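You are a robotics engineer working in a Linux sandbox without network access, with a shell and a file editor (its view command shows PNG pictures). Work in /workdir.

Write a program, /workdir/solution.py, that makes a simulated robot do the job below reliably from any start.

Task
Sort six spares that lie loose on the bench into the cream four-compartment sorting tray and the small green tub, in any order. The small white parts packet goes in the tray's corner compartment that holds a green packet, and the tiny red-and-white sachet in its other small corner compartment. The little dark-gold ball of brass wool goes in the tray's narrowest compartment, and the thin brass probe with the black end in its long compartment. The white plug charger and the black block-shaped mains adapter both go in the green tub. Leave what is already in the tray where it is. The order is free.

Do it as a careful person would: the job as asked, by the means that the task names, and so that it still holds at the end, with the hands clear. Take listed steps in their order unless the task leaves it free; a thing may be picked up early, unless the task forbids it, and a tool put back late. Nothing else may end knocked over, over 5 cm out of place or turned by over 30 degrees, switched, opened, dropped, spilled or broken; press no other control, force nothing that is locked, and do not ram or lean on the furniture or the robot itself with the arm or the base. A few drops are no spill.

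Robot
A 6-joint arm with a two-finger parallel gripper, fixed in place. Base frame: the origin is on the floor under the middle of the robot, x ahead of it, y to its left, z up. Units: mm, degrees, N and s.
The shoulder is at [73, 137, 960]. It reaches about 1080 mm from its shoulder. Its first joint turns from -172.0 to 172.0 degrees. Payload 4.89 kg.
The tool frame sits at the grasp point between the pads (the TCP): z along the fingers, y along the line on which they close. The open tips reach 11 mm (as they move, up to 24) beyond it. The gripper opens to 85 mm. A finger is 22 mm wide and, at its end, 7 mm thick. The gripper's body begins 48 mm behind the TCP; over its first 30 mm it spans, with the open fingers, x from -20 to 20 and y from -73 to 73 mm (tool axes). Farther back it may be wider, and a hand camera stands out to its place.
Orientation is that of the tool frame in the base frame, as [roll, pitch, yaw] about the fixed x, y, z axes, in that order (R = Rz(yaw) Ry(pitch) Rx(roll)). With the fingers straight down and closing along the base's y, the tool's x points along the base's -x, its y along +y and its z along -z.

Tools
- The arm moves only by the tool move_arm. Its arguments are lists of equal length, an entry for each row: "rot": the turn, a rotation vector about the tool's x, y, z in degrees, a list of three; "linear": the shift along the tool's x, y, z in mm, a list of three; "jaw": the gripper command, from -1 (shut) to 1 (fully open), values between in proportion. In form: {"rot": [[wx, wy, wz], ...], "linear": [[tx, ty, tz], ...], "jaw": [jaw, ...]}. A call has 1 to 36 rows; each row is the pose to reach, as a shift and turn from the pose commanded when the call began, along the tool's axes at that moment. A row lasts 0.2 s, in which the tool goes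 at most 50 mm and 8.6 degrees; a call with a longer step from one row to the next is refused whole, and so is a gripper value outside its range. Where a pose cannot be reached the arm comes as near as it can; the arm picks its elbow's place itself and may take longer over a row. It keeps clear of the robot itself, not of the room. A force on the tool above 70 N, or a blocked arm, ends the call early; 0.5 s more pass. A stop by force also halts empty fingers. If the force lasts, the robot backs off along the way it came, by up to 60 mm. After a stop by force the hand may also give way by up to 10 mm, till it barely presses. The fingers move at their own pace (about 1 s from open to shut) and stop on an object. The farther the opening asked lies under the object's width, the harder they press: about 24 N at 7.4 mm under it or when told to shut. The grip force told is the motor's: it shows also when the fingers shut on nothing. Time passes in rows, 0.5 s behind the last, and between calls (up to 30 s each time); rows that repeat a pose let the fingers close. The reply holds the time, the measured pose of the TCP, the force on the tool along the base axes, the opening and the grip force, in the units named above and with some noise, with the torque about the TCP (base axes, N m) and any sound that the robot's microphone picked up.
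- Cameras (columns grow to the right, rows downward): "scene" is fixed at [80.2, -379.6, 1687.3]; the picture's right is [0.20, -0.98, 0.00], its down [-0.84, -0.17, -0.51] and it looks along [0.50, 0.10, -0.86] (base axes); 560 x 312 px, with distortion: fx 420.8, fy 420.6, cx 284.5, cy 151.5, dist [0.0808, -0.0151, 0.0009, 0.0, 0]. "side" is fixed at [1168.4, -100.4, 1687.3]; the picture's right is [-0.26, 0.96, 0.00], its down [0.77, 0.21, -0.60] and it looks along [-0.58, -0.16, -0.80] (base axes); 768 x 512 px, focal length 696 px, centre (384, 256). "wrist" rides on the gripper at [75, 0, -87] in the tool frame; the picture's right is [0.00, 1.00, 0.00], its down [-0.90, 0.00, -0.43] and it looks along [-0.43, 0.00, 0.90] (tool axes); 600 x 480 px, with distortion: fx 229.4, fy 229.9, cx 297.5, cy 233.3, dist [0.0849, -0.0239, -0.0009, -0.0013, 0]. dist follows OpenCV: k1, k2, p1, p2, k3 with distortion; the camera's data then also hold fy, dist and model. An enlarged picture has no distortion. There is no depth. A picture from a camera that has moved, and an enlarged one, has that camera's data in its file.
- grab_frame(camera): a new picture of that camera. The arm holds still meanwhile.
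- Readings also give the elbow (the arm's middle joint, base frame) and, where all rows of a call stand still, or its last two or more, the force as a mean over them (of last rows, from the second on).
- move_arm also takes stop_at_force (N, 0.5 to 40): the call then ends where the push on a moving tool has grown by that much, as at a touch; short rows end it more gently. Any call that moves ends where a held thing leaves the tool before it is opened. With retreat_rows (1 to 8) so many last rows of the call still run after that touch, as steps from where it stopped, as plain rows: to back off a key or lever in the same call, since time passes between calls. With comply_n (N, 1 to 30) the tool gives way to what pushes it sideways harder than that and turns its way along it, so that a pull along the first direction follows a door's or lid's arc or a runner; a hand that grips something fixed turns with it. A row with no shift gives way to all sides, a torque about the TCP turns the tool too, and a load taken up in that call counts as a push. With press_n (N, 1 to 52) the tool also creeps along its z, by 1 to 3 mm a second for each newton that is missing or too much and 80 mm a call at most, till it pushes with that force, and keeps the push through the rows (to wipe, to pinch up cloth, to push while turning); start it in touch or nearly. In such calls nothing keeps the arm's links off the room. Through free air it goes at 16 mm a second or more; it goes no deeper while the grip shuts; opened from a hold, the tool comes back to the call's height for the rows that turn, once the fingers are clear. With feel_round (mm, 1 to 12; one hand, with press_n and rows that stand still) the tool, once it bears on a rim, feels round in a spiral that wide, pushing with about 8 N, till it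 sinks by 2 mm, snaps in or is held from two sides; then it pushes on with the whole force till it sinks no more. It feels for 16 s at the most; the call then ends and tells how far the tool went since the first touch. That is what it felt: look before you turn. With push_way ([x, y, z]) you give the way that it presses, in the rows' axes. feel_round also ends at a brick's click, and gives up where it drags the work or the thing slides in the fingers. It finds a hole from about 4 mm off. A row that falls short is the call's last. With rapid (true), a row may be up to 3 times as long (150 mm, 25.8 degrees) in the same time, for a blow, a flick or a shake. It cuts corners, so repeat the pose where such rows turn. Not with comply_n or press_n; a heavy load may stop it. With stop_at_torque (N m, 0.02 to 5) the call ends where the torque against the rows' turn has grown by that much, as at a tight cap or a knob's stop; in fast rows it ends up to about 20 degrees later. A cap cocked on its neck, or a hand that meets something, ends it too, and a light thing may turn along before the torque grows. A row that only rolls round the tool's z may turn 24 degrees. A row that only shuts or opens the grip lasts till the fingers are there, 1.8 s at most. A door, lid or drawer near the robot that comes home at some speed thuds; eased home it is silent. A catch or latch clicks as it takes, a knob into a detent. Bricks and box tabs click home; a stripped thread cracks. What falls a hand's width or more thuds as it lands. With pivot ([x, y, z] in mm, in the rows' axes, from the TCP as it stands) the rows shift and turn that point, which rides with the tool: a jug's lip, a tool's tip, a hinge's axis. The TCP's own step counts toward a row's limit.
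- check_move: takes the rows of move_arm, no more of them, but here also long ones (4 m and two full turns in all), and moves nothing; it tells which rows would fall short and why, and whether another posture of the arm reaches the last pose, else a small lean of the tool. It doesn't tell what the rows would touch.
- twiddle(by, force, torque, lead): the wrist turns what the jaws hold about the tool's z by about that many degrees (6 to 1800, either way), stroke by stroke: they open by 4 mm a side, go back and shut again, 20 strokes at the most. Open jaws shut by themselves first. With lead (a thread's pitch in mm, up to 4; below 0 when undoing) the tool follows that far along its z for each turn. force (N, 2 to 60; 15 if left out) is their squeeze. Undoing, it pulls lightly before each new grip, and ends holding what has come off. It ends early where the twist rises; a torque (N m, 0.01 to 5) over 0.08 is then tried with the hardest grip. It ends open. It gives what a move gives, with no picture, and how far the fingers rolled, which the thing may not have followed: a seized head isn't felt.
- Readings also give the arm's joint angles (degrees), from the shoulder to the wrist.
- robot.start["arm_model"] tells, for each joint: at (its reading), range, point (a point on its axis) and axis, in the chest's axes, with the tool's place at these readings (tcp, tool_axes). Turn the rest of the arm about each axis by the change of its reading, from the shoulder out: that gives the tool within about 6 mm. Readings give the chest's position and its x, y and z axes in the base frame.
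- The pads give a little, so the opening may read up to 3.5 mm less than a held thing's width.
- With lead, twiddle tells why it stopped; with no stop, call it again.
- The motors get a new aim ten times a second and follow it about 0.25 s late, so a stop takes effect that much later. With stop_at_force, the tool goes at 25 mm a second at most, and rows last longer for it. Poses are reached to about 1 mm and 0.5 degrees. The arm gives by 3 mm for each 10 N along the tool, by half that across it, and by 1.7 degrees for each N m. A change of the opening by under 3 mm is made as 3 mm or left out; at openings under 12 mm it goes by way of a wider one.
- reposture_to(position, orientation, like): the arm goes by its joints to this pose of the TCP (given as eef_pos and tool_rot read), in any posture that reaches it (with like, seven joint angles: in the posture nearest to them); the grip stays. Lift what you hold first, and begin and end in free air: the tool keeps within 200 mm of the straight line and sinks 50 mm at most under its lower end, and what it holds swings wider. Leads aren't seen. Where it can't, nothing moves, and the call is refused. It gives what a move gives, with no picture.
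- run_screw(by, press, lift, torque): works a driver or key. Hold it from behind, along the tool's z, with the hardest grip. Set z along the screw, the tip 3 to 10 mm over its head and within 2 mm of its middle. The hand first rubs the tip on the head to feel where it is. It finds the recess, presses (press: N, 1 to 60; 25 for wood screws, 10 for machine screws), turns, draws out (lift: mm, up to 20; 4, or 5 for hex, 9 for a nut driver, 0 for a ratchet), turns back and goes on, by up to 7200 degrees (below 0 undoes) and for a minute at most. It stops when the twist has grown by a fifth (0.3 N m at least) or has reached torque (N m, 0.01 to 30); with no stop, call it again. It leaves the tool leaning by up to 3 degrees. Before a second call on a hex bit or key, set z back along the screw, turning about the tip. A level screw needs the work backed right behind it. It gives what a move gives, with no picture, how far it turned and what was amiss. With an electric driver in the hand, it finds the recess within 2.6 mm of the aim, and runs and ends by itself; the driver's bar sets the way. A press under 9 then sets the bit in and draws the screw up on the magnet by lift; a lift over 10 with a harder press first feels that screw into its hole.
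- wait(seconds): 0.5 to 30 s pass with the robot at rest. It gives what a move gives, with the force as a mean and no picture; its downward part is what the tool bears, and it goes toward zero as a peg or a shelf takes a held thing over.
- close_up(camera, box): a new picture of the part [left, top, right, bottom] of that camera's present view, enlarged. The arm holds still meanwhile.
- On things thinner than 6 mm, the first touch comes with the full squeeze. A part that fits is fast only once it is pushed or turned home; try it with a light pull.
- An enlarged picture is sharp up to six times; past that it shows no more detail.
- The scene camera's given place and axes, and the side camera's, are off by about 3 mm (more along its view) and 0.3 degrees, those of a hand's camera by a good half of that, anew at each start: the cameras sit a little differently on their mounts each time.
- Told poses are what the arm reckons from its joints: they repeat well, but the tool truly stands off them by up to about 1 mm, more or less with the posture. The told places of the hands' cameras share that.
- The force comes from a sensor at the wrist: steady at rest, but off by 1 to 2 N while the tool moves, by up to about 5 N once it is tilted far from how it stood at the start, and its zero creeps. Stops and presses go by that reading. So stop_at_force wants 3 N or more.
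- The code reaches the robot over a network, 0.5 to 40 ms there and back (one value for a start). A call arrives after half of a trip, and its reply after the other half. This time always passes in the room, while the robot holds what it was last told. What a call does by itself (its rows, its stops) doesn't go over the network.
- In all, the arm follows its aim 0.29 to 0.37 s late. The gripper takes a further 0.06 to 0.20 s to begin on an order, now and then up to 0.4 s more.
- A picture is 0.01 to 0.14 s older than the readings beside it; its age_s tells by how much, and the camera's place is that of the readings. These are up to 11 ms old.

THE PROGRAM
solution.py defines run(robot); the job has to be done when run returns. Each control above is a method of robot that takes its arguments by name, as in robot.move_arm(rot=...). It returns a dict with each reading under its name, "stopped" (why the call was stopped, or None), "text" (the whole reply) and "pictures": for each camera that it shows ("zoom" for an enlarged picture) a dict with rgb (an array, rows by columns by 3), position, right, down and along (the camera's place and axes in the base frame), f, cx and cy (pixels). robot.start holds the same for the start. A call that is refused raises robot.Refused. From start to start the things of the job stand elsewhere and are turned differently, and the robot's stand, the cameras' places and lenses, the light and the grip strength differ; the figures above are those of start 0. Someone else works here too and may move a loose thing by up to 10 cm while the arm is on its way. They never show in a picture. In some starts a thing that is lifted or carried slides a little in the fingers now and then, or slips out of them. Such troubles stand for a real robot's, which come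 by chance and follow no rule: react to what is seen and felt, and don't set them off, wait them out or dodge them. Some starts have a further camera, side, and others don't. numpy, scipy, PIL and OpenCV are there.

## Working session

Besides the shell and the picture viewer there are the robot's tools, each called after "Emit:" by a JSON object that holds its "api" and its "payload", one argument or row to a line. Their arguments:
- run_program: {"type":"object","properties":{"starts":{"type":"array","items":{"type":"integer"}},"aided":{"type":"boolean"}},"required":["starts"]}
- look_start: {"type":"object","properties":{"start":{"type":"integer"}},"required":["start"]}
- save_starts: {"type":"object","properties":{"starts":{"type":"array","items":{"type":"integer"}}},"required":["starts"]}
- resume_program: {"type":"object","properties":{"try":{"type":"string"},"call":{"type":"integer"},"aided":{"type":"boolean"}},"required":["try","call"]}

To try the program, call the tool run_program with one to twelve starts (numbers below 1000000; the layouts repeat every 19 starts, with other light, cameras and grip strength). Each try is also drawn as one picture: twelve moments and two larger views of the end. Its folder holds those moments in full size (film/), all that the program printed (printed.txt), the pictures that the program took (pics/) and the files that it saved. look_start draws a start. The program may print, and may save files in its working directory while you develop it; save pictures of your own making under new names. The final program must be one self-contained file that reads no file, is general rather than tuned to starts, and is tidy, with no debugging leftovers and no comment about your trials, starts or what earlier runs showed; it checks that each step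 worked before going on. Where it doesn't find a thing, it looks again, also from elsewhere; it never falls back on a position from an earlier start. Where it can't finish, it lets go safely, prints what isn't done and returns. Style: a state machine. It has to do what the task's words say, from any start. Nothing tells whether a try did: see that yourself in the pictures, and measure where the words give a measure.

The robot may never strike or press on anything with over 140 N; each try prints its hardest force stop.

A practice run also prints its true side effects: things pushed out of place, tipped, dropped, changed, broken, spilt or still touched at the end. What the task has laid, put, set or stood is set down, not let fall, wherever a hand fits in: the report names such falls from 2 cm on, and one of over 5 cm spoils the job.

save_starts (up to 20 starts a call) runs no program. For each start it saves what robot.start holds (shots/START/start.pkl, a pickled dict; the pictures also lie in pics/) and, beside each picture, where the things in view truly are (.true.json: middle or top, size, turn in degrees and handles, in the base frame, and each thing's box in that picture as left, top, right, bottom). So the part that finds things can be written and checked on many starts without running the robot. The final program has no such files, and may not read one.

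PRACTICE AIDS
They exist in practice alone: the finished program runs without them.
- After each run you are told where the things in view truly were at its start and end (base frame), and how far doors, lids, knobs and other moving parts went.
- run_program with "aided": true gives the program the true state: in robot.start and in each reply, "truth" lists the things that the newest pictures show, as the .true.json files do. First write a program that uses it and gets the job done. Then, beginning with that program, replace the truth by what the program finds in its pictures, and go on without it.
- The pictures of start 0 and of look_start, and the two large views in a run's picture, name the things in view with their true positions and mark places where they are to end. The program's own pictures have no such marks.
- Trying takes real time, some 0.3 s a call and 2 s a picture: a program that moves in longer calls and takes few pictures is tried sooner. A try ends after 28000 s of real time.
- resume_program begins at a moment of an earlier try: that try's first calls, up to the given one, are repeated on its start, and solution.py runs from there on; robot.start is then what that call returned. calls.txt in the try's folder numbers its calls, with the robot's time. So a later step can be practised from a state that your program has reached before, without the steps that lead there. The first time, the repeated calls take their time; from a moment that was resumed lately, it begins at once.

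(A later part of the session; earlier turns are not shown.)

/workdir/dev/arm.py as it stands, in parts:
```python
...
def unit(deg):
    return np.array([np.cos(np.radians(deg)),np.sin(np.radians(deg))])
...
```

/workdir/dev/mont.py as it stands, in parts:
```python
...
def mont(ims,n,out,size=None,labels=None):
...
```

Emit:
{"api": "run_program", "payload": {
  "starts": [20,22,23,26,27,33],
  "aided": true
}}

```text
start 20: the program ran to its end; ended at 51 s after 43 calls; force stops 0; side effects: none; picture: runs/003_start20/film.png
truly, at the start (base frame, mm): plug charger middle [564.0, -75.0, 762.0], turned 139.0 degrees; green tub top [849.0, 0.0, 752.0], turned -135.0 degrees; mains adapter middle [699.0, 43.0, 763.0], turned 115.0 degrees; brass wool ball middle [682.0, -145.0, 760.0], turned 91.0 degrees; front middle compartment top [731.0, -394.0, 752.0], turned -144.0 degrees; brass probe middle [726.0, -103.0, 754.0], turned -135.0 degrees; long back compartment top [790.0, -471.0, 752.0], turned -144.0 degrees; paste sachet middle [516.0, -112.0, 752.0], turned -18.0 degrees; front left compartment top [789.0, -352.0, 752.0], turned -144.0 degrees; narrow parts packet middle [567.0, -184.0, 759.0], turned -49.0 degrees; front right compartment top [675.0, -435.0, 752.0], turned -144.0 degrees; temperature up key middle [516.0, -592.0, 802.0], slid to -0.0 (shut 0.0, open 2.0); temperature down key middle [516.0, -592.0, 786.0], slid to -0.0 (shut 0.0, open 2.0); separator power switch middle [496.0, -613.0, 796.0], turned to -12.0 degrees (shut -12.0, open 12.0); vacuum button middle [472.0, -637.0, 796.0], slid to -0.0 (shut 0.0, open 2.0); middle storage box front latch middle [600.0, -661.0, 906.0], turned to 0.0 degrees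 (shut 0.0, open 80.0)
truly, at the end (base frame, mm): plug charger middle [564.0, -75.0, 762.0], turned 139.0 degrees; green tub top [849.0, 0.0, 752.0], turned -135.0 degrees; mains adapter middle [699.0, 43.0, 763.0], turned 115.0 degrees; brass wool ball middle [682.0, -145.0, 760.0], turned 91.0 degrees; front middle compartment top [731.0, -394.0, 752.0], turned -144.0 degrees; brass probe middle [726.0, -103.0, 754.0], turned -135.0 degrees; long back compartment top [790.0, -471.0, 752.0], turned -144.0 degrees; paste sachet middle [516.0, -112.0, 752.0], turned -18.0 degrees; front left compartment top [789.0, -352.0, 752.0], turned -144.0 degrees; narrow parts packet middle [567.0, -184.0, 759.0], turned -49.0 degrees; front right compartment top [675.0, -435.0, 752.0], turned -144.0 degrees; SIM tray middle [790.0, -323.0, 755.0], turned -65.0 degrees; charging board middle [847.0, -233.0, 755.0], turned -135.0 degrees; charging board middle [847.0, -253.0, 751.0], turned 129.0 degrees; charging board middle [840.0, -275.0, 752.0], turned -119.0 degrees; SIM tray middle [801.0, -330.0, 755.0], turned -65.0 degrees
truly, parts that move: temperature up key slides from 0 (shut) to 2 (open) mm: -0 at the start, -0 to -0 on the way, -0 at the end; temperature down key slides from 0 (shut) to 2 (open) mm: -0 at the start, -0 to -0 on the way, -0 at the end; separator power switch turns from -12 (shut) to 12 (open) degrees: -12 at the start, -12 to -12 on the way, -12 at the end; vacuum button slides from 0 (shut) to 2 (open) mm: -0 at the start, -0 to -0 on the way, -0 at the end; middle storage box front latch turns from 0 (shut) to 80 (open) degrees: 0 at the start, 0 to 0 on the way, 0 at the end; top storage box front latch turns from 0 (shut) to 80 (open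) degrees: 0 at the start, 0 to 0 on the way, 0 at the end; bottom storage box front latch turns from 0 (shut) to 80 (open) degrees: 0 at the start, 0 to 0 on the way, 0 at the end; front carton flap turns from 0 (shut) to 190 (open) degrees: 172 at the start, 172 to 172 on the way, 172 at the end

start 22: the program ran to its end; ended at 51 s after 43 calls; force stops 0; side effects: none; picture: runs/003_start22/film.png
truly, at the start (base frame, mm): plug charger middle [564.0, -242.0, 762.0], turned 70.0 degrees; green tub top [813.0, -35.0, 752.0], turned -135.0 degrees; mains adapter middle [728.0, 24.0, 763.0], turned -66.0 degrees; brass wool ball middle [644.0, -163.0, 760.0], turned 140.0 degrees; front middle compartment top [696.0, -429.0, 752.0], turned -144.0 degrees; brass probe middle [690.0, -138.0, 754.0], turned -135.0 degrees; long back compartment top [755.0, -507.0, 752.0], turned -144.0 degrees; paste sachet middle [525.0, -79.0, 752.0], turned -35.0 degrees; front left compartment top [753.0, -388.0, 752.0], turned -144.0 degrees; narrow parts packet middle [384.0, -248.0, 759.0], turned 161.0 degrees; front right compartment top [640.0, -470.0, 752.0], turned -144.0 degrees; temperature up key middle [481.0, -628.0, 802.0], slid to -0.0 (shut 0.0, open 2.0); temperature down key middle [481.0, -628.0, 786.0], slid to -0.0 (shut 0.0, open 2.0); separator power switch middle [460.0, -649.0, 796.0], turned to -12.0 degrees (shut -12.0, open 12.0); vacuum button middle [437.0, -673.0, 796.0], slid to -0.0 (shut 0.0, open 2.0); middle storage box front latch middle [565.0, -696.0, 906.0], turned to 0.0 degrees (shut 0.0, open 80.0)
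truly, at the end (base frame, mm): plug charger middle [564.0, -242.0, 762.0], turned 70.0 degrees; green tub top [813.0, -35.0, 752.0], turned -135.0 degrees; mains adapter middle [728.0, 24.0, 763.0], turned -66.0 degrees; brass wool ball middle [644.0, -163.0, 760.0], turned 140.0 degrees; front middle compartment top [696.0, -429.0, 752.0], turned -144.0 degrees; brass probe middle [690.0, -138.0, 754.0], turned -135.0 degrees; long back compartment top [755.0, -507.0, 752.0], turned -144.0 degrees; paste sachet middle [525.0, -79.0, 752.0], turned -35.0 degrees; front left compartment top [753.0, -388.0, 752.0], turned -144.0 degrees; narrow parts packet middle [384.0, -248.0, 759.0], turned 161.0 degrees; front right compartment top [640.0, -470.0, 752.0], turned -144.0 degrees; SIM tray middle [754.0, -358.0, 755.0], turned -65.0 degrees; short parts packet middle [657.0, -493.0, 761.0], turned -135.0 degrees; SIM tray middle [755.0, -376.0, 753.0], turned -63.0 degrees; SIM tray middle [765.0, -365.0, 755.0], turned -65.0 degrees; camera cover middle [720.0, -452.0, 755.0], turned -53.0 degrees
truly, parts that move: temperature up key slides from 0 (shut) to 2 (open) mm: -0 at the start, -0 to -0 on the way, -0 at the end; temperature down key slides from 0 (shut) to 2 (open) mm: -0 at the start, -0 to -0 on the way, -0 at the end; separator power switch turns from -12 (shut) to 12 (open) degrees: -12 at the start, -12 to -12 on the way, -12 at the end; vacuum button slides from 0 (shut) to 2 (open) mm: -0 at the start, -0 to -0 on the way, -0 at the end; middle storage box front latch turns from 0 (shut) to 80 (open) degrees: 0 at the start, 0 to 0 on the way, 0 at the end; front carton flap turns from 0 (shut) to 190 (open) degrees: 172 at the start, 172 to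 172 on the way, 172 at the end; carton lid turns from 0 (shut) to 200 (open) degrees: 187.2 at the start, 187.2 to 187.2 on the way, 187.2 at the end

start 23: the program ran to its end; ended at 56 s after 43 calls; force stops 0; side effects: none; picture: runs/003_start23/film.png
truly, at the start (base frame, mm): plug charger middle [619.0, -337.0, 762.0], turned 95.0 degrees; green tub top [849.0, -71.0, 752.0], turned -135.0 degrees; mains adapter middle [807.0, -152.0, 763.0], turned 128.0 degrees; brass wool ball middle [480.0, -281.0, 760.0], turned 51.0 degrees; front middle compartment top [731.0, -465.0, 752.0], turned -144.0 degrees; brass probe middle [726.0, -174.0, 754.0], turned -135.0 degrees; long back compartment top [790.0, -542.0, 752.0], turned -144.0 degrees; paste sachet middle [695.0, -102.0, 752.0], turned -140.0 degrees; front left compartment top [789.0, -423.0, 752.0], turned -144.0 degrees; narrow parts packet middle [638.0, -56.0, 759.0], turned 74.0 degrees; front right compartment top [675.0, -505.0, 752.0], turned -144.0 degrees
truly, at the end (base frame, mm): plug charger middle [619.0, -337.0, 762.0], turned 95.0 degrees; green tub top [849.0, -71.0, 752.0], turned -135.0 degrees; mains adapter middle [807.0, -152.0, 763.0], turned 128.0 degrees; brass wool ball middle [480.0, -281.0, 760.0], turned 51.0 degrees; front middle compartment top [731.0, -465.0, 752.0], turned -144.0 degrees; brass probe middle [726.0, -174.0, 754.0], turned -135.0 degrees; long back compartment top [790.0, -542.0, 752.0], turned -144.0 degrees; paste sachet middle [695.0, -102.0, 752.0], turned -140.0 degrees; front left compartment top [789.0, -423.0, 752.0], turned -144.0 degrees; narrow parts packet middle [638.0, -56.0, 759.0], turned 74.0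 degrees; front right compartment top [675.0, -505.0, 752.0], turned -144.0 degrees; good parts tub middle [849.0, -71.0, 770.0], turned -135.0 degrees; SIM tray middle [924.0, -197.0, 751.0], turned -75.0 degrees; SIM tray middle [911.0, -227.0, 755.0], turned -65.0 degrees; charging board middle [903.0, -236.0, 754.0], turned -115.0 degrees; shield can middle [893.0, -250.0, 757.0], turned 175.0 degrees
truly, parts that move: temperature up key slides from 0 (shut) to 2 (open) mm: -0 at the start, -0 to -0 on the way, -0 at the end; temperature down key slides from 0 (shut) to 2 (open) mm: -0 at the start, -0 to -0 on the way, -0 at the end; middle storage box front latch turns from 0 (shut) to 80 (open) degrees: 0 at the start, 0 to 0 on the way, 0 at the end; bottom storage box front latch turns from 0 (shut) to 80 (open) degrees: 0 at the start, 0 to 0 on the way, 0 at the end; separator power switch turns from -12 (shut) to 12 (open) degrees: -12 at the start, -12 to -12 on the way, -12 at the end; top storage box front latch turns from 0 (shut) to 80 (open) degrees: 0 at the start, 0 to 0 on the way, 0 at the end; front carton flap turns from 0 (shut) to 190 (open) degrees: 172 at the start, 172 to 172 on the way, 172 at the end; carton lid turns from 0 (shut) to 200 (open) degrees: 187.2 at the start, 187.2 to 187.2 on the way, 187.2 at the end

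start 26: the program ran to its end; ended at 56 s after 43 calls; force stops 0; side effects: none; picture: runs/003_start26/film.png
truly, at the start (base frame, mm): plug charger middle [661.0, -254.0, 762.0], turned -127.0 degrees; green tub top [813.0, -35.0, 752.0], turned -135.0 degrees; mains adapter middle [656.0, -7.0, 763.0], turned -87.0 degrees; brass wool ball middle [490.0, -165.0, 760.0], turned 10.0 degrees; front middle compartment top [696.0, -429.0, 752.0], turned -144.0 degrees; brass probe middle [690.0, -138.0, 754.0], turned -135.0 degrees; long back compartment top [755.0, -507.0, 752.0], turned -144.0 degrees; paste sachet middle [740.0, -95.0, 752.0], turned -171.0 degrees; front left compartment top [753.0, -388.0, 752.0], turned -144.0 degrees; narrow parts packet middle [564.0, -105.0, 759.0], turned 95.0 degrees; front right compartment top [640.0, -470.0, 752.0], turned -144.0 degrees; temperature up key middle [481.0, -628.0, 802.0], slid to -0.0 (shut 0.0, open 2.0); separator power switch middle [460.0, -649.0, 796.0], turned to -12.0 degrees (shut -12.0, open 12.0); middle storage box front latch middle [565.0, -696.0, 906.0], turned to 0.0 degrees (shut 0.0, open 80.0); temperature down key middle [481.0, -628.0, 786.0], slid to -0.0 (shut 0.0, open 2.0); top storage box front latch middle [563.0, -716.0, 938.0], turned to 0.0 degrees (shut 0.0, open 80.0)
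truly, at the end (base frame, mm): plug charger middle [661.0, -254.0, 762.0], turned -127.0 degrees; green tub top [813.0, -35.0, 752.0], turned -135.0 degrees; mains adapter middle [656.0, -7.0, 763.0], turned -87.0 degrees; brass wool ball middle [490.0, -165.0, 760.0], turned 10.0 degrees; front middle compartment top [696.0, -429.0, 752.0], turned -144.0 degrees; brass probe middle [690.0, -138.0, 754.0], turned -135.0 degrees; long back compartment top [755.0, -507.0, 752.0], turned -144.0 degrees; paste sachet middle [740.0, -95.0, 752.0], turned -171.0 degrees; front left compartment top [753.0, -388.0, 752.0], turned -144.0 degrees; narrow parts packet middle [564.0, -105.0, 759.0], turned 95.0 degrees; front right compartment top [640.0, -470.0, 752.0], turned -144.0 degrees; good parts tub middle [813.0, -35.0, 770.0], turned -135.0 degrees; charging board middle [812.0, -268.0, 755.0], turned -135.0 degrees; charging board middle [825.0, -252.0, 751.0], turned 65.0 degrees; shield can middle [858.0, -215.0, 757.0], turned 175.0 degrees; charging board middle [848.0, -231.0, 753.0], turned -102.0 degrees
truly, parts that move: temperature up key slides from 0 (shut) to 2 (open) mm: -0 at the start, -0 to -0 on the way, -0 at the end; separator power switch turns from -12 (shut) to 12 (open) degrees: -12 at the start, -12 to -12 on the way, -12 at the end; middle storage box front latch turns from 0 (shut) to 80 (open) degrees: 0 at the start, 0 to 0 on the way, 0 at the end; temperature down key slides from 0 (shut) to 2 (open) mm: -0 at the start, -0 to -0 on the way, -0 at the end; top storage box front latch turns from 0 (shut) to 80 (open) degrees: 0 at the start, 0 to 0 on the way, 0 at the end; bottom storage box front latch turns from 0 (shut) to 80 (open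) degrees: 0 at the start, 0 to 0 on the way, 0 at the end; front carton flap turns from 0 (shut) to 190 (open) degrees: 172 at the start, 172 to 172 on the way, 172 at the end; carton lid turns from 0 (shut) to 200 (open) degrees: 187.2 at the start, 187.2 to 187.2 on the way, 187.2 at the end

start 27: the program ran to its end; ended at 53 s after 43 calls; force stops 0; side effects: none; picture: runs/003_start27/film.png
truly, at the start (base frame, mm): plug charger middle [523.0, -344.0, 762.0], turned -100.0 degrees; green tub top [849.0, -71.0, 752.0], turned -135.0 degrees; mains adapter middle [801.0, -2.0, 763.0], turned -16.0 degrees; brass wool ball middle [561.0, -439.0, 760.0], turned -15.0 degrees; front middle compartment top [731.0, -465.0, 752.0], turned -144.0 degrees; brass probe middle [726.0, -174.0, 754.0], turned -135.0 degrees; long back compartment top [790.0, -542.0, 752.0], turned -144.0 degrees; paste sachet middle [641.0, -223.0, 752.0], turned -120.0 degrees; front left compartment top [789.0, -423.0, 752.0], turned -144.0 degrees; narrow parts packet middle [536.0, -165.0, 759.0], turned -41.0 degrees; front right compartment top [675.0, -505.0, 752.0], turned -144.0 degrees
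truly, at the end (base frame, mm): plug charger middle [523.0, -344.0, 762.0], turned -100.0 degrees; green tub top [849.0, -71.0, 752.0], turned -135.0 degrees; mains adapter middle [801.0, -2.0, 763.0], turned -16.0 degrees; brass wool ball middle [561.0, -439.0, 760.0], turned -15.0 degrees; front middle compartment top [731.0, -465.0, 752.0], turned -144.0 degrees; brass probe middle [726.0, -174.0, 754.0], turned -135.0 degrees; long back compartment top [790.0, -542.0, 752.0], turned -144.0 degrees; paste sachet middle [641.0, -223.0, 752.0], turned -120.0 degrees; front left compartment top [789.0, -423.0, 752.0], turned -144.0 degrees; narrow parts packet middle [536.0, -165.0, 759.0], turned -41.0 degrees; front right compartment top [675.0, -505.0, 752.0], turned -144.0 degrees; good parts tub middle [849.0, -71.0, 770.0], turned -135.0 degrees; charging board middle [847.0, -303.0, 755.0], turned -135.0 degrees; charging board middle [861.0, -288.0, 751.0], turned 65.0 degrees; charging board middle [884.0, -267.0, 753.0], turned -102.0 degrees; charging board middle [847.0, -324.0, 751.0], turned 129.0 degrees
truly, parts that move: front carton flap turns from 0 (shut) to 190 (open) degrees: 172 at the start, 172 to 172 on the way, 172 at the end; carton lid turns from 0 (shut) to 200 (open) degrees: 187.2 at the start, 187.2 to 187.2 on the way, 187.2 at the end

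start 33: the program ran to its end; ended at 56 s after 43 calls; force stops 0; side effects: none; picture: runs/003_start33/film.png
truly, at the start (base frame, mm): plug charger middle [573.0, -99.0, 762.0], turned -123.0 degrees; green tub top [884.0, -35.0, 752.0], turned -135.0 degrees; mains adapter middle [672.0, -73.0, 763.0], turned 86.0 degrees; brass wool ball middle [641.0, -288.0, 760.0], turned 100.0 degrees; front middle compartment top [767.0, -429.0, 752.0], turned -144.0 degrees; brass probe middle [761.0, -138.0, 754.0], turned -135.0 degrees; long back compartment top [825.0, -507.0, 752.0], turned -144.0 degrees; paste sachet middle [671.0, -173.0, 752.0], turned 29.0 degrees; front left compartment top [824.0, -388.0, 752.0], turned -144.0 degrees; narrow parts packet middle [558.0, -268.0, 759.0], turned 153.0 degrees; front right compartment top [711.0, -470.0, 752.0], turned -144.0 degrees
truly, at the end (base frame, mm): plug charger middle [573.0, -99.0, 762.0], turned -123.0 degrees; green tub top [884.0, -35.0, 752.0], turned -135.0 degrees; mains adapter middle [672.0, -73.0, 763.0], turned 86.0 degrees; brass wool ball middle [641.0, -288.0, 760.0], turned 100.0 degrees; front middle compartment top [767.0, -429.0, 752.0], turned -144.0 degrees; brass probe middle [761.0, -138.0, 754.0], turned -135.0 degrees; long back compartment top [825.0, -507.0, 752.0], turned -144.0 degrees; paste sachet middle [671.0, -173.0, 752.0], turned 29.0 degrees; front left compartment top [824.0, -388.0, 752.0], turned -144.0 degrees; narrow parts packet middle [558.0, -268.0, 759.0], turned 153.0 degrees; front right compartment top [711.0, -470.0, 752.0], turned -144.0 degrees; side key middle [768.0, -405.0, 753.0], turned -61.0 degrees; antenna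 strip middle [773.0, -407.0, 753.0], turned -60.0 degrees; SIM tray middle [825.0, -358.0, 755.0], turned -65.0 degrees; side key middle [782.0, -422.0, 755.0], turned -83.0 degrees; SIM tray middle [826.0, -376.0, 753.0], turned -63.0 degrees
truly, parts that move: temperature up key slides from 0 (shut) to 2 (open) mm: -0 at the start, -0 to -0 on the way, -0 at the end; middle storage box front latch turns from 0 (shut) to 80 (open) degrees: 0 at the start, 0 to 0 on the way, 0 at the end; bottom storage box front latch turns from 0 (shut) to 80 (open) degrees: 0 at the start, 0 to 0 on the way, 0 at the end; top storage box front latch turns from 0 (shut) to 80 (open) degrees: 0 at the start, 0 to 0 on the way, 0 at the end; temperature down key slides from 0 (shut) to 2 (open) mm: -0 at the start, -0 to -0 on the way, -0 at the end; separator power switch turns from -12 (shut) to 12 (open) degrees: -12 at the start, -12 to -12 on the way, -12 at the end; front carton flap turns from 0 (shut) to 190 (open) degrees: 172 at the start, 172 to 172 on the way, 172 at the end; carton lid turns from 0 (shut) to 200 (open) degrees: 187.2 at the start, 187.2 to 187.2 on the way, 187.2 at the end
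```

```bash
cd /workdir; cat > dev/data.py <<'E'
import pickle,glob,numpy as np,cv2
def logs(pat='003'):
    return {int(f.split('start')[1].split('/')[0]):pickle.load(open(f,'rb')) for f in sorted(glob.glob(f'/workdir/runs/{pat}_start*/log.pkl'))}
E
cd dev; python3 -c "
from data import *; from mont import mont
L=logs()
mont([e['pic']['rgb'][:270,:,::-1].copy() for s in L for e in L[s][:3]],3,'/tmp/a.png')
mont([e['pic']['rgb'][:,:,::-1].copy() for s in L for e in [L[s][5]]+L[s][9::2]],8,'/tmp/b.png',size=(225,180))
"
```

```text
(no output)
```

View /tmp/a.png

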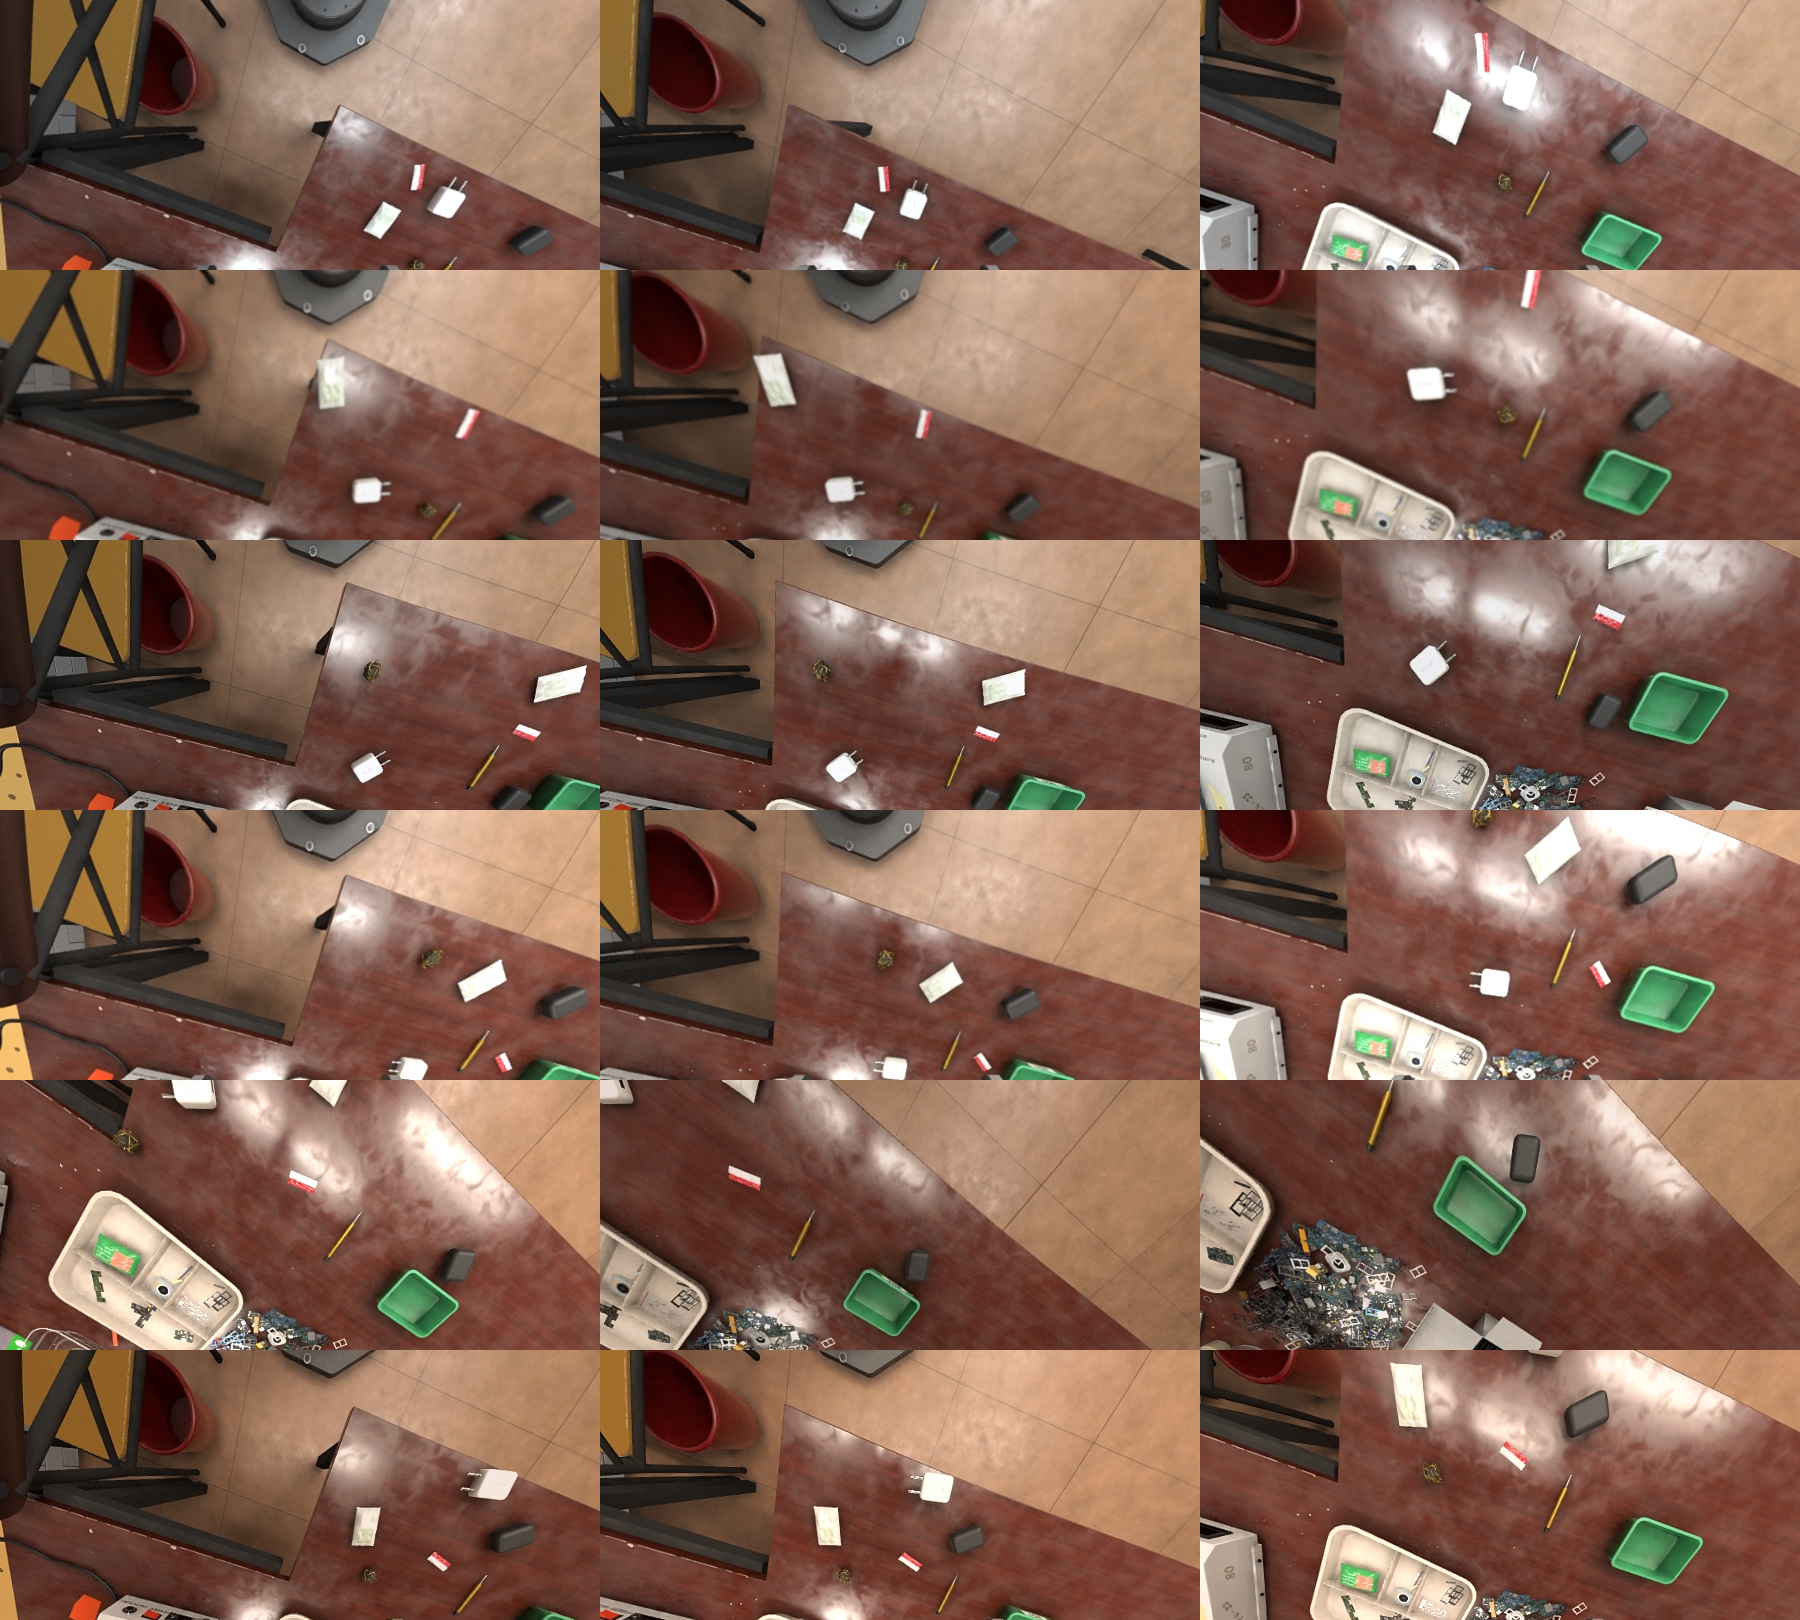

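View /tmp/b.png

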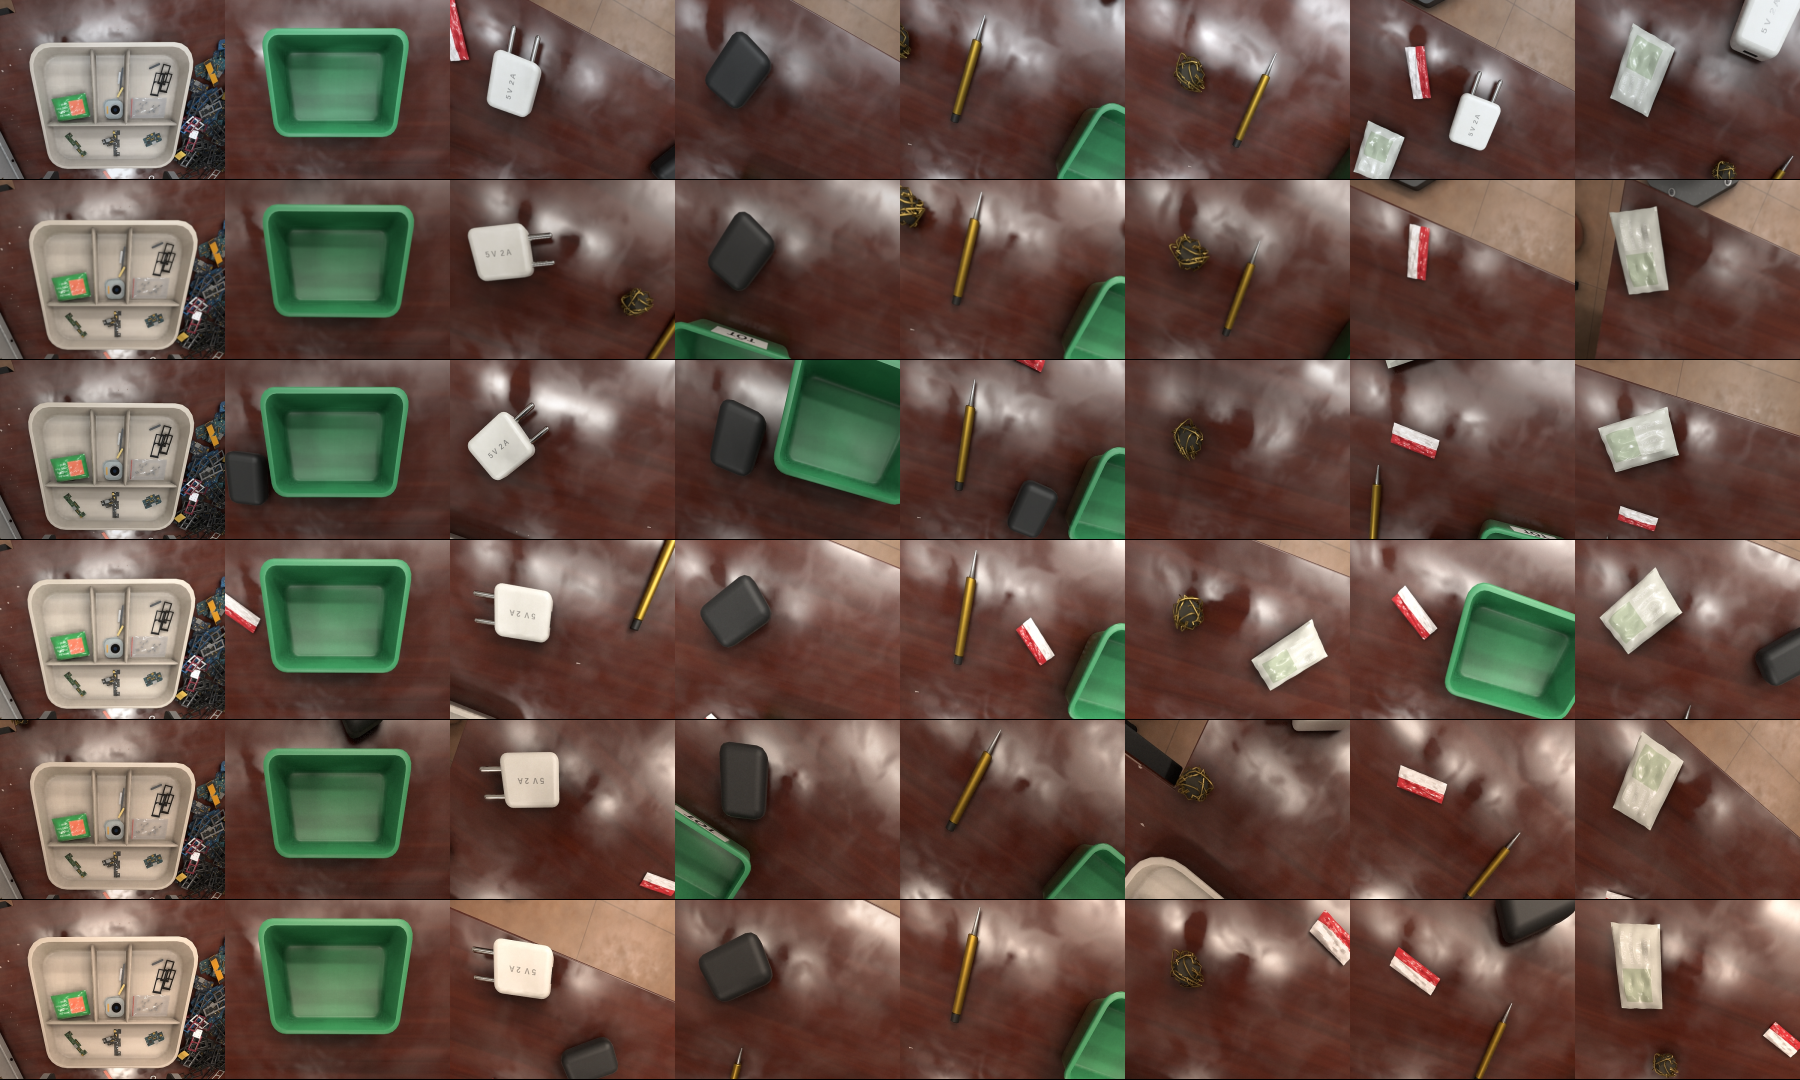

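```bash
cd /workdir/dev; cat > vis0.py <<'E'
import numpy as np,cv2
from arm import unit
def project(c,P):
    d=np.asarray(P,float)-c['position']; z=np.maximum(d@c['along'],1); x=d@c['right']/z; y=d@c['down']/z
    if 'dist' in c:
        k1,k2,p1,p2,k3=c['dist']; r2=np.minimum(x*x+y*y,3.0); g=1+r2*(k1+r2*(k2+r2*k3))
        x,y=x*g+2*p1*x*y+p2*(r2+2*x*x),y*g+p1*(r2+2*y*y)+2*p2*x*y
    return np.stack([c['f']*x+c['cx'],c.get('fy',c['f'])*y+c['cy']],-1)
def ortho(c,ctr,yaw,half,z,res,off=0.0):
    u=np.arange(-half[0],half[0]+1e-6,res); v=np.arange(half[1],-half[1]-1e-6,-res); U,V=np.meshgrid(u,v)
    P=np.zeros(U.shape+(3,)); P[...,:2]=np.array(ctr[:2])+U[...,None]*unit(yaw)+V[...,None]*unit(yaw+90); P[...,2]=z
    m=(project(c,P)-off).astype(np.float32)
    return cv2.remap(c['rgb'],m[...,0],m[...,1],cv2.INTER_LINEAR)
E
python3 -c "
from data import *; from vis0 import *; from mont import mont
import pickle
L=logs()
def st(p):
    p=np.median(p.reshape(-1,3),0); return '%3d %3d %3d a%5.2f b%5.2f'%(*p,np.log(p[0]/p[1]),np.log(p[1]/p[2]))
for s,l in L.items():
    T=l[-1]['truth']; tc=np.array(T['front right compartment']['top'][:2])+25*unit(126)
    print(s,'grip',st(l[0]['pic']['rgb'][420:470,240:360]),'|',st(l[4]['pic']['rgb'][420:470,240:360]),'| tray',st(ortho(l[4]['pic'],tc,36,(10,10),752,1)),'|',st(ortho(l[5]['pic'],tc,36,(10,10),752,1)),'|',st(ortho(l[6]['pic'],tc,36,(10,10),752,1)))
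    o=[]
    for k,n,z in ((10,'plug charger',774),(12,'mains adapter',776),(14,'brass probe',757),(16,'brass wool ball',765),(20,'narrow parts packet',765)):
        o.append(n.split()[-1][:4]+' '+st(ortho(l[k+1]['pic'],T[n]['centre'],T[n]['yaw'],(6,2),z,.5)))
    print('   ',' | '.join(o),'| bench',st(l[15]['pic']['rgb'][350:,200:400]))
l=L[23]; T=l[-1]['truth']; c=np.array(T['front middle compartment']['top'][:2])
ims=[]
for z in (752,778):
  for k in (5,7):
    im=ortho(l[k]['pic'],c+35*unit(-54),36,(135,115),z,1/3)[...,::-1].copy()
    for x in range(-120,121,20): cv2.line(im,(3*(135+x),0),(3*(135+x),8),(0,255,255),1); cv2.putText(im,str(x),(3*(135+x)-10,20),0,.35,(0,255,255))
    for y in range(-100,101,20): cv2.line(im,(0,3*(115-y)),(8,3*(115-y)),(0,255,255),1); cv2.putText(im,str(y),(10,3*(115-y)+4),0,.35,(0,255,255))
    ims.append(im)
mont(ims,2,'/tmp/a.png')
"
```

```text
20 grip  35  35  34 a 0.00 b 0.03 |  41  41  40 a 0.00 b 0.02 | tray 229 225 216 a 0.02 b 0.04 | 185 180 172 a 0.03 b 0.05 | 221 216 207 a 0.02 b 0.04
    char 223 226 226 a-0.01 b 0.00 | adap  55  56  57 a-0.02 b-0.02 | prob  76  57  31 a 0.29 b 0.61 | ball  71  67  58 a 0.06 b 0.14 | pack 184 196 181 a-0.06 b 0.08 | bench  75  43  37 a 0.56 b 0.15
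22 grip  36  33  31 a 0.09 b 0.06 |  40  37  34 a 0.08 b 0.08 | tray 217 204 186 a 0.06 b 0.09 | 182 169 154 a 0.07 b 0.09 | 226 213 195 a 0.06 b 0.09
    char 200 195 185 a 0.03 b 0.05 | adap  52  51  50 a 0.02 b 0.02 | prob  88  64  29 a 0.32 b 0.79 | ball  61  55  43 a 0.10 b 0.25 | pack 168 173 149 a-0.03 b 0.15 | bench  79  43  36 a 0.61 b 0.18
23 grip  39  37  35 a 0.05 b 0.06 |  47  45  42 a 0.04 b 0.07 | tray 229 218 202 a 0.05 b 0.08 | 178 168 155 a 0.06 b 0.08 | 210 200 184 a 0.05 b 0.08
    char 214 210 201 a 0.02 b 0.04 | adap  52  52  50 a 0.00 b 0.04 | prob  84  62  26 a 0.30 b 0.87 | ball  53  48  40 a 0.10 b 0.18 | pack 220 221 210 a-0.00 b 0.05 | bench  59  43  38 a 0.32 b 0.12
26 grip  47  43  39 a 0.09 b 0.10 |  59  55  51 a 0.07 b 0.08 | tray 255 254 241 a 0.00 b 0.05 | 210 194 176 a 0.08 b 0.10 | 228 215 196 a 0.06 b 0.09
    char 240 233 220 a 0.03 b 0.06 | adap  69  68  65 a 0.01 b 0.05 | prob  99  71  34 a 0.33 b 0.74 | ball  64  55  44 a 0.15 b 0.22 | pack 200 205 177 a-0.02 b 0.15 | bench  91  51  42 a 0.58 b 0.19
27 grip  50  44  39 a 0.13 b 0.12 |  42  37  33 a 0.13 b 0.11 | tray 214 190 167 a 0.12 b 0.13 | 191 169 148 a 0.12 b 0.13 | 220 195 171 a 0.12 b 0.13
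    char 224 208 190 a 0.07 b 0.09 | adap  60  55  51 a 0.09 b 0.08 | prob  72  48  22 a 0.41 b 0.78 | ball  56  46  35 a 0.20 b 0.27 | pack 192 189 158 a 0.02 b 0.18 | bench  67  33  25 a 0.71 b 0.28
33 grip  42  36  32 a 0.15 b 0.12 |  56  48  42 a 0.15 b 0.13 | tray 254 228 198 a 0.11 b 0.14 | 208 182 157 a 0.13 b 0.15 | 250 221 191 a 0.12 b 0.15
    char 254 236 214 a 0.07 b 0.10 | adap  61  55  50 a 0.10 b 0.10 | prob  93  64  31 a 0.37 b 0.72 | ball  60  48  33 a 0.22 b 0.37 | pack 190 185 151 a 0.03 b 0.20 | bench  84  43  34 a 0.67 b 0.23
```

View /tmp/a.png

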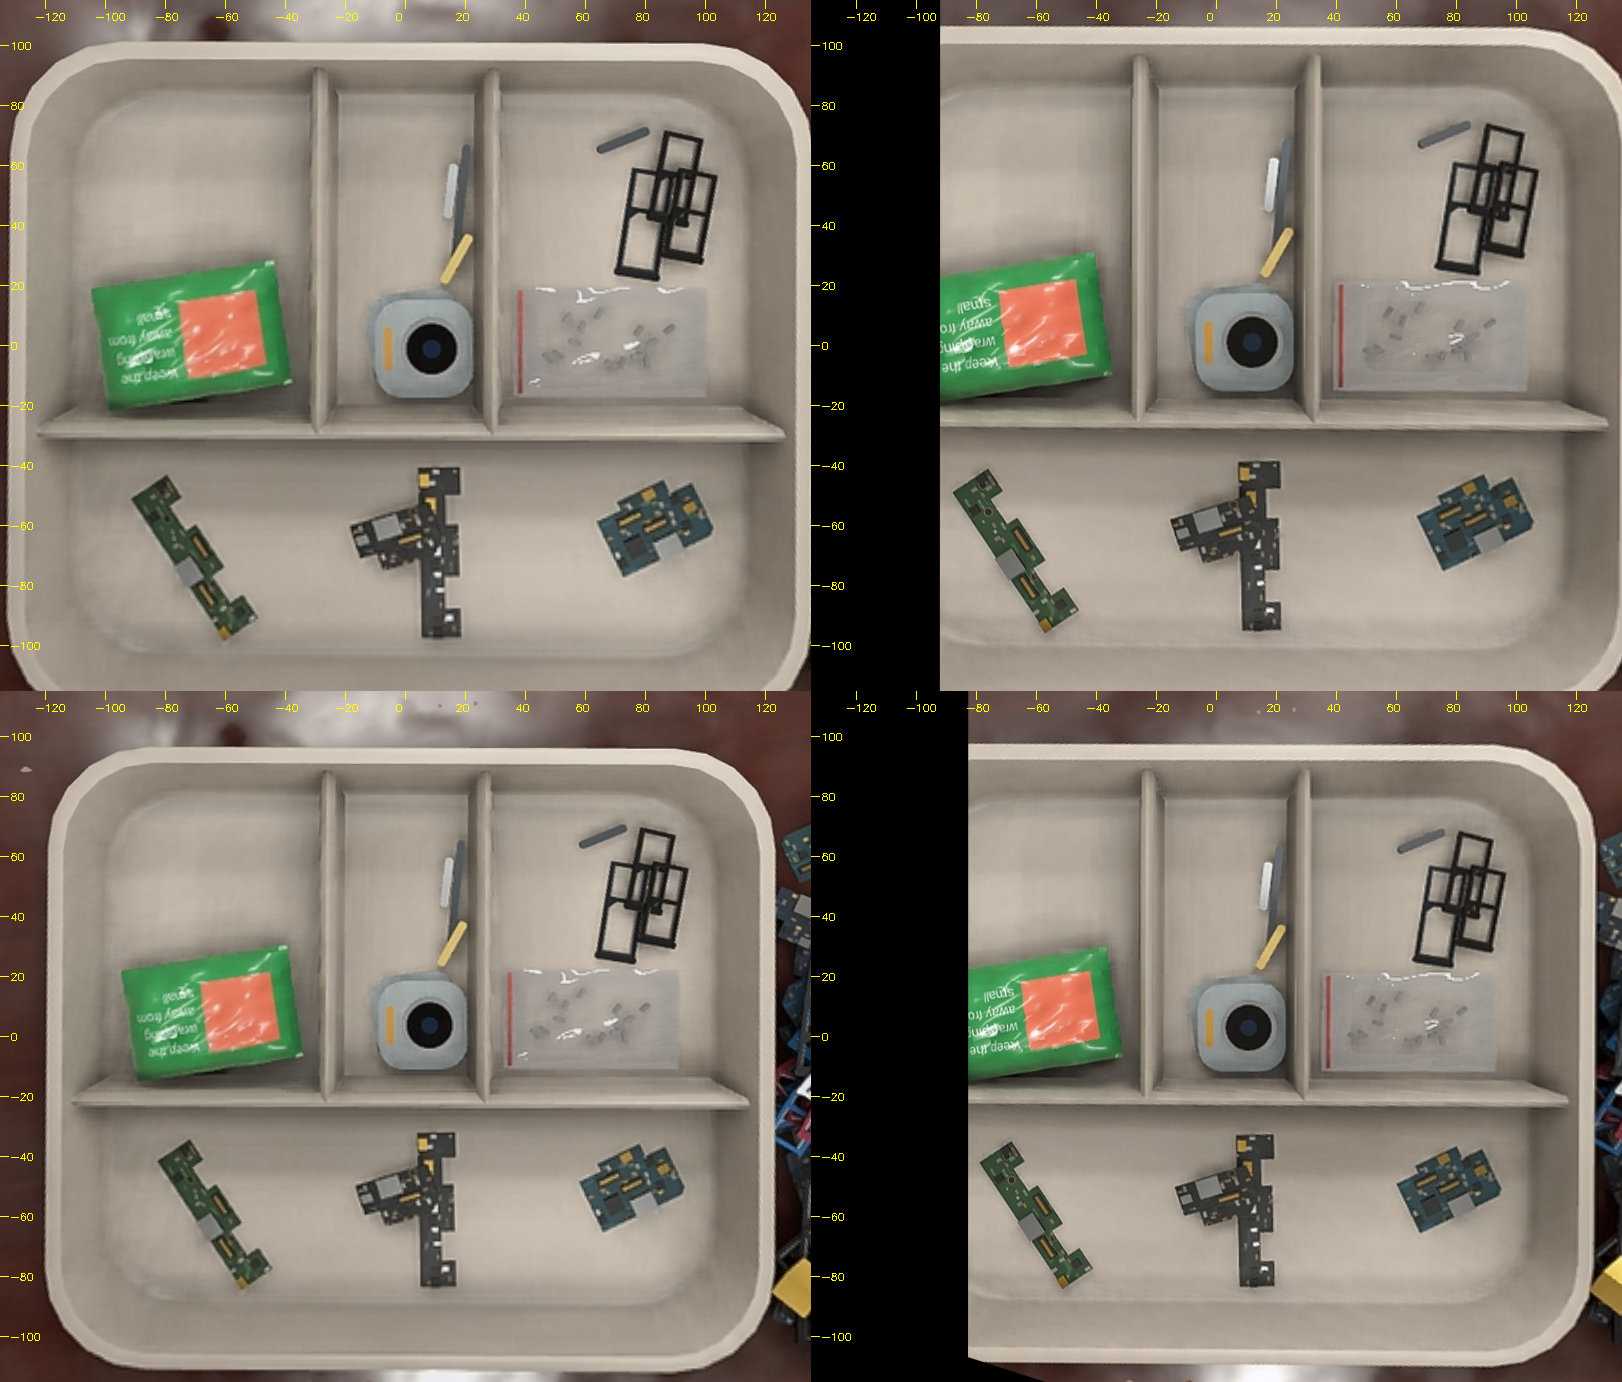

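```bash
cd /workdir/dev; cat > calib.py <<'E'
from data import *; from vis0 import *
from scipy.optimize import minimize
from scipy.ndimage import map_coordinates
L=logs()
def ring(l,w,r,n=14):
    P=[];N=[]
    for k,(a,b) in enumerate(((l,w),(w,l),(l,w),(w,l))):
        e,f=unit(90*k),unit(90*k+90)
        for t in np.linspace(-1,1,n): P.append(e*a/2+f*t*(b/2-r)); N.append(e)
        for t in (22.5,45,67.5): d=unit(90*k+t); P.append(e*(a/2-r)+f*(b/2-r)+r*d); N.append(d)
    return np.array(P),np.array(N)
def chan(rgb,kind):
    l=np.log(cv2.GaussianBlur(rgb.astype(np.float32),(0,0),.7)+6); a=l[...,0]-l[...,1]
    return {'white':l[...,2]*0+rgb[...,2]/100.,'green':(rgb[...,1]*1.0-rgb[...,0])/60,'dark':-.5*l[...,1]-2*abs(a-.05)}[kind]
def fit(views,kind,x0,free,d,off=0.0):
    ch=[cv2.GaussianBlur(chan(v['rgb'],kind).astype(np.float32),(0,0),.8) for v in views]
    x0=np.array(x0,float)
    def cost(q):
        x=x0.copy(); x[free]+=q; P,N=ring(*x[3:6]); M=np.array([unit(x[2]),unit(x[2]+90)]); t=0
        for v,c in zip(views,ch):
            s=[]
            for o in (-d,d):
                uv=project(v,np.c_[(P+o*N)@M+x[:2],np.full(len(P),x[6])])-off; s.append(map_coordinates(c,[uv[:,1],uv[:,0]],order=1,mode='nearest'))
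            t+=np.tanh(s[0]-s[1]).mean()
        return -t
    q=np.zeros(len(free))
    for k in range(3):
        q=minimize(cost,q,method='Nelder-Mead',options=dict(initial_simplex=q+np.vstack([np.zeros(len(q)),np.eye(len(q))*1.5]),maxfev=900,xatol=.02,fatol=1e-5)).x
    x=x0.copy(); x[free]+=q; return x,cost(q)/len(views)
np.set_printoptions(precision=1,suppress=True)
if __name__=='__main__':
  for s,l in L.items():
    T=l[-1]['truth']; c=np.array(T['front middle compartment']['top'][:2])
    x,f=fit([l[k]['pic'] for k in (2,3,4,5,7)],'white',[*(c+42*unit(-54)+2*unit(36)),36,239,205,36,781],list(range(7)),1.2)
    print(s,'tray',(x[:2]-c)@unit(36),(x[:2]-c)@unit(126),x[2:],round(f,2))
    t=T['green tub']['top']; x,f=fit([l[k]['pic'] for k in (8,9)],'green',[*t[:2],45,107,77,12,790],list(range(6)),.7); print('   tub',x[:2]-t[:2],x[2:],round(f,2))
    for k,n,kind,z,sz in ((10,'plug charger','white',769,(42,36,5)),(12,'mains adapter','dark',770,(50,35,6)),(20,'narrow parts packet','white',758.5,(60,36,1))):
        t=T[n]; best=None
        for o in ((-10,10) if k==10 else (0,)):
            x,f=fit([l[k]['pic']],kind,[*(t['centre'][:2]+o*unit(t['yaw'])),t['yaw'],*sz,z],list(range(6)),.7)
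            if best is None or f<best[1]: best=x,f
        x,f=best; print('   ',n,np.array([unit(t['yaw']),unit(t['yaw']+90)])@(x[:2]-t['centre'][:2]),round(x[2]-t['yaw'],1),x[3:],round(f,2))
E
python3 calib.py; python3 -c "
from data import *; from vis0 import *; from mont import mont
L=logs(); l=L[23]; T=l[-1]['truth']; ims=[]
for k,n,z in ((10,'plug charger',762),(14,'brass probe',754),(18,'paste sachet',753),(16,'brass wool ball',760),(20,'narrow parts packet',758),(8,'green tub',752)):
    t=T[n]; im=ortho(l[k]['pic'],t.get('centre') or t['top'],t['yaw'],(55,40),z,.2)[...,::-1].copy()
    for x in range(-50,51,10): cv2.line(im,(5*(55+x),190),(5*(55+x),210),(0,255,255),1)
    for y in range(-30,31,10): cv2.line(im,(265,5*(40-y)),(285,5*(40-y)),(0,255,255),1)
    ims.append(im)
mont(ims,3,'/tmp/a.png')"
```

```text
20 tray 4.012555653331691 -41.93936536542723 [ 36.2 247.1 210.9  35.  771.5] -0.58
   tub [1.4 0.7] [ 45.2 108.   78.8  12.2 790. ] -0.86
    plug charger [-10.8  -1.5] 0.5 [ 42.6  35.6   6.  769. ] -0.87
    mains adapter [-0.9 -1.3] 0.3 [ 48.8  34.    8.  770. ] -0.44
    narrow parts packet [1.  1.4] 0.1 [ 59.1  35.5   0.6 758.5] -0.72
22 tray 2.3798986409799023 -38.74668324166774 [ 35.9 247.2 210.7  35.4 775.7] -0.46
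   tub [0.1 1.7] [ 45.  110.6  79.8  10.9 790. ] -0.47
    plug charger [-9.3 -1.3] -0.0 [ 44.2  37.    7.  769. ] -0.87
    mains adapter [-0.4  2. ] -0.7 [ 50.6  34.6   8.4 770. ] -0.48
    narrow parts packet [ 1.  -2.2] 0.2 [ 60.8  36.7   1.  758.5] -0.71
23 tray 1.9859257053467838 -42.018383559961045 [ 35.8 244.4 208.1  34.1 776.7] -0.53
   tub [0.  0.4] [ 44.8 107.4  76.9  11.8 790. ] -0.38
    plug charger [-11.9   0.7] 0.1 [ 43.1  36.2   6.2 769. ] -0.88
    mains adapter [-2.1  0.6] -0.6 [ 49.5  34.5   8.3 770. ] -0.51
    narrow parts packet [-2.2  0.3] -0.4 [ 60.   35.9   0.5 758.5] -0.73
26 tray 0.05704119423473614 -38.1673273933537 [ 36.1 247.2 211.6  34.5 773.2] -0.55
   tub [-2.1 -0.6] [ 44.7 109.2  77.4  11.6 790. ] -0.49
    plug charger [-6.  -0.3] -0.3 [ 43.4  36.7   7.3 769. ] -0.88
    mains adapter [-2.  -1.3] 0.0 [ 49.2  34.4   8.3 770. ] -0.49
    narrow parts packet [2.5 1. ] 0.4 [ 60.1  36.1   0.6 758.5] -0.77
27 tray 3.9412262987188535 -37.424743208293386 [ 36.  223.9 189.9  30.2 795.9] -0.38
   tub [1.9 1.3] [ 44.8 108.8  75.8  12.4 790. ] -0.6
    plug charger [-7.6  2.2] 0.1 [ 42.6  35.7   4.7 769. ] -0.78
    mains adapter [3.4 1.4] -0.6 [ 49.3  34.    9.  770. ] -0.48
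    narrow parts packet [3.2 1.3] -0.5 [ 59.5  35.6   0.5 758.5] -0.72
33 tray -0.085251319425973 -39.160725367541104 [ 36.  248.6 212.7  35.4 774.4] -0.57
   tub [-0.  1.] [ 44.8 108.4  76.8  11.3 790. ] -0.24
    plug charger [-7.  -1.1] -0.4 [ 43.8  36.9   5.5 769. ] -0.85
    mains adapter [1.5 1.4] 0.1 [ 50.3  35.    8.  770. ] -0.53
    narrow parts packet [1.6 0.3] -0.7 [ 57.6  36.6   0.4 758.5] -0.57
```

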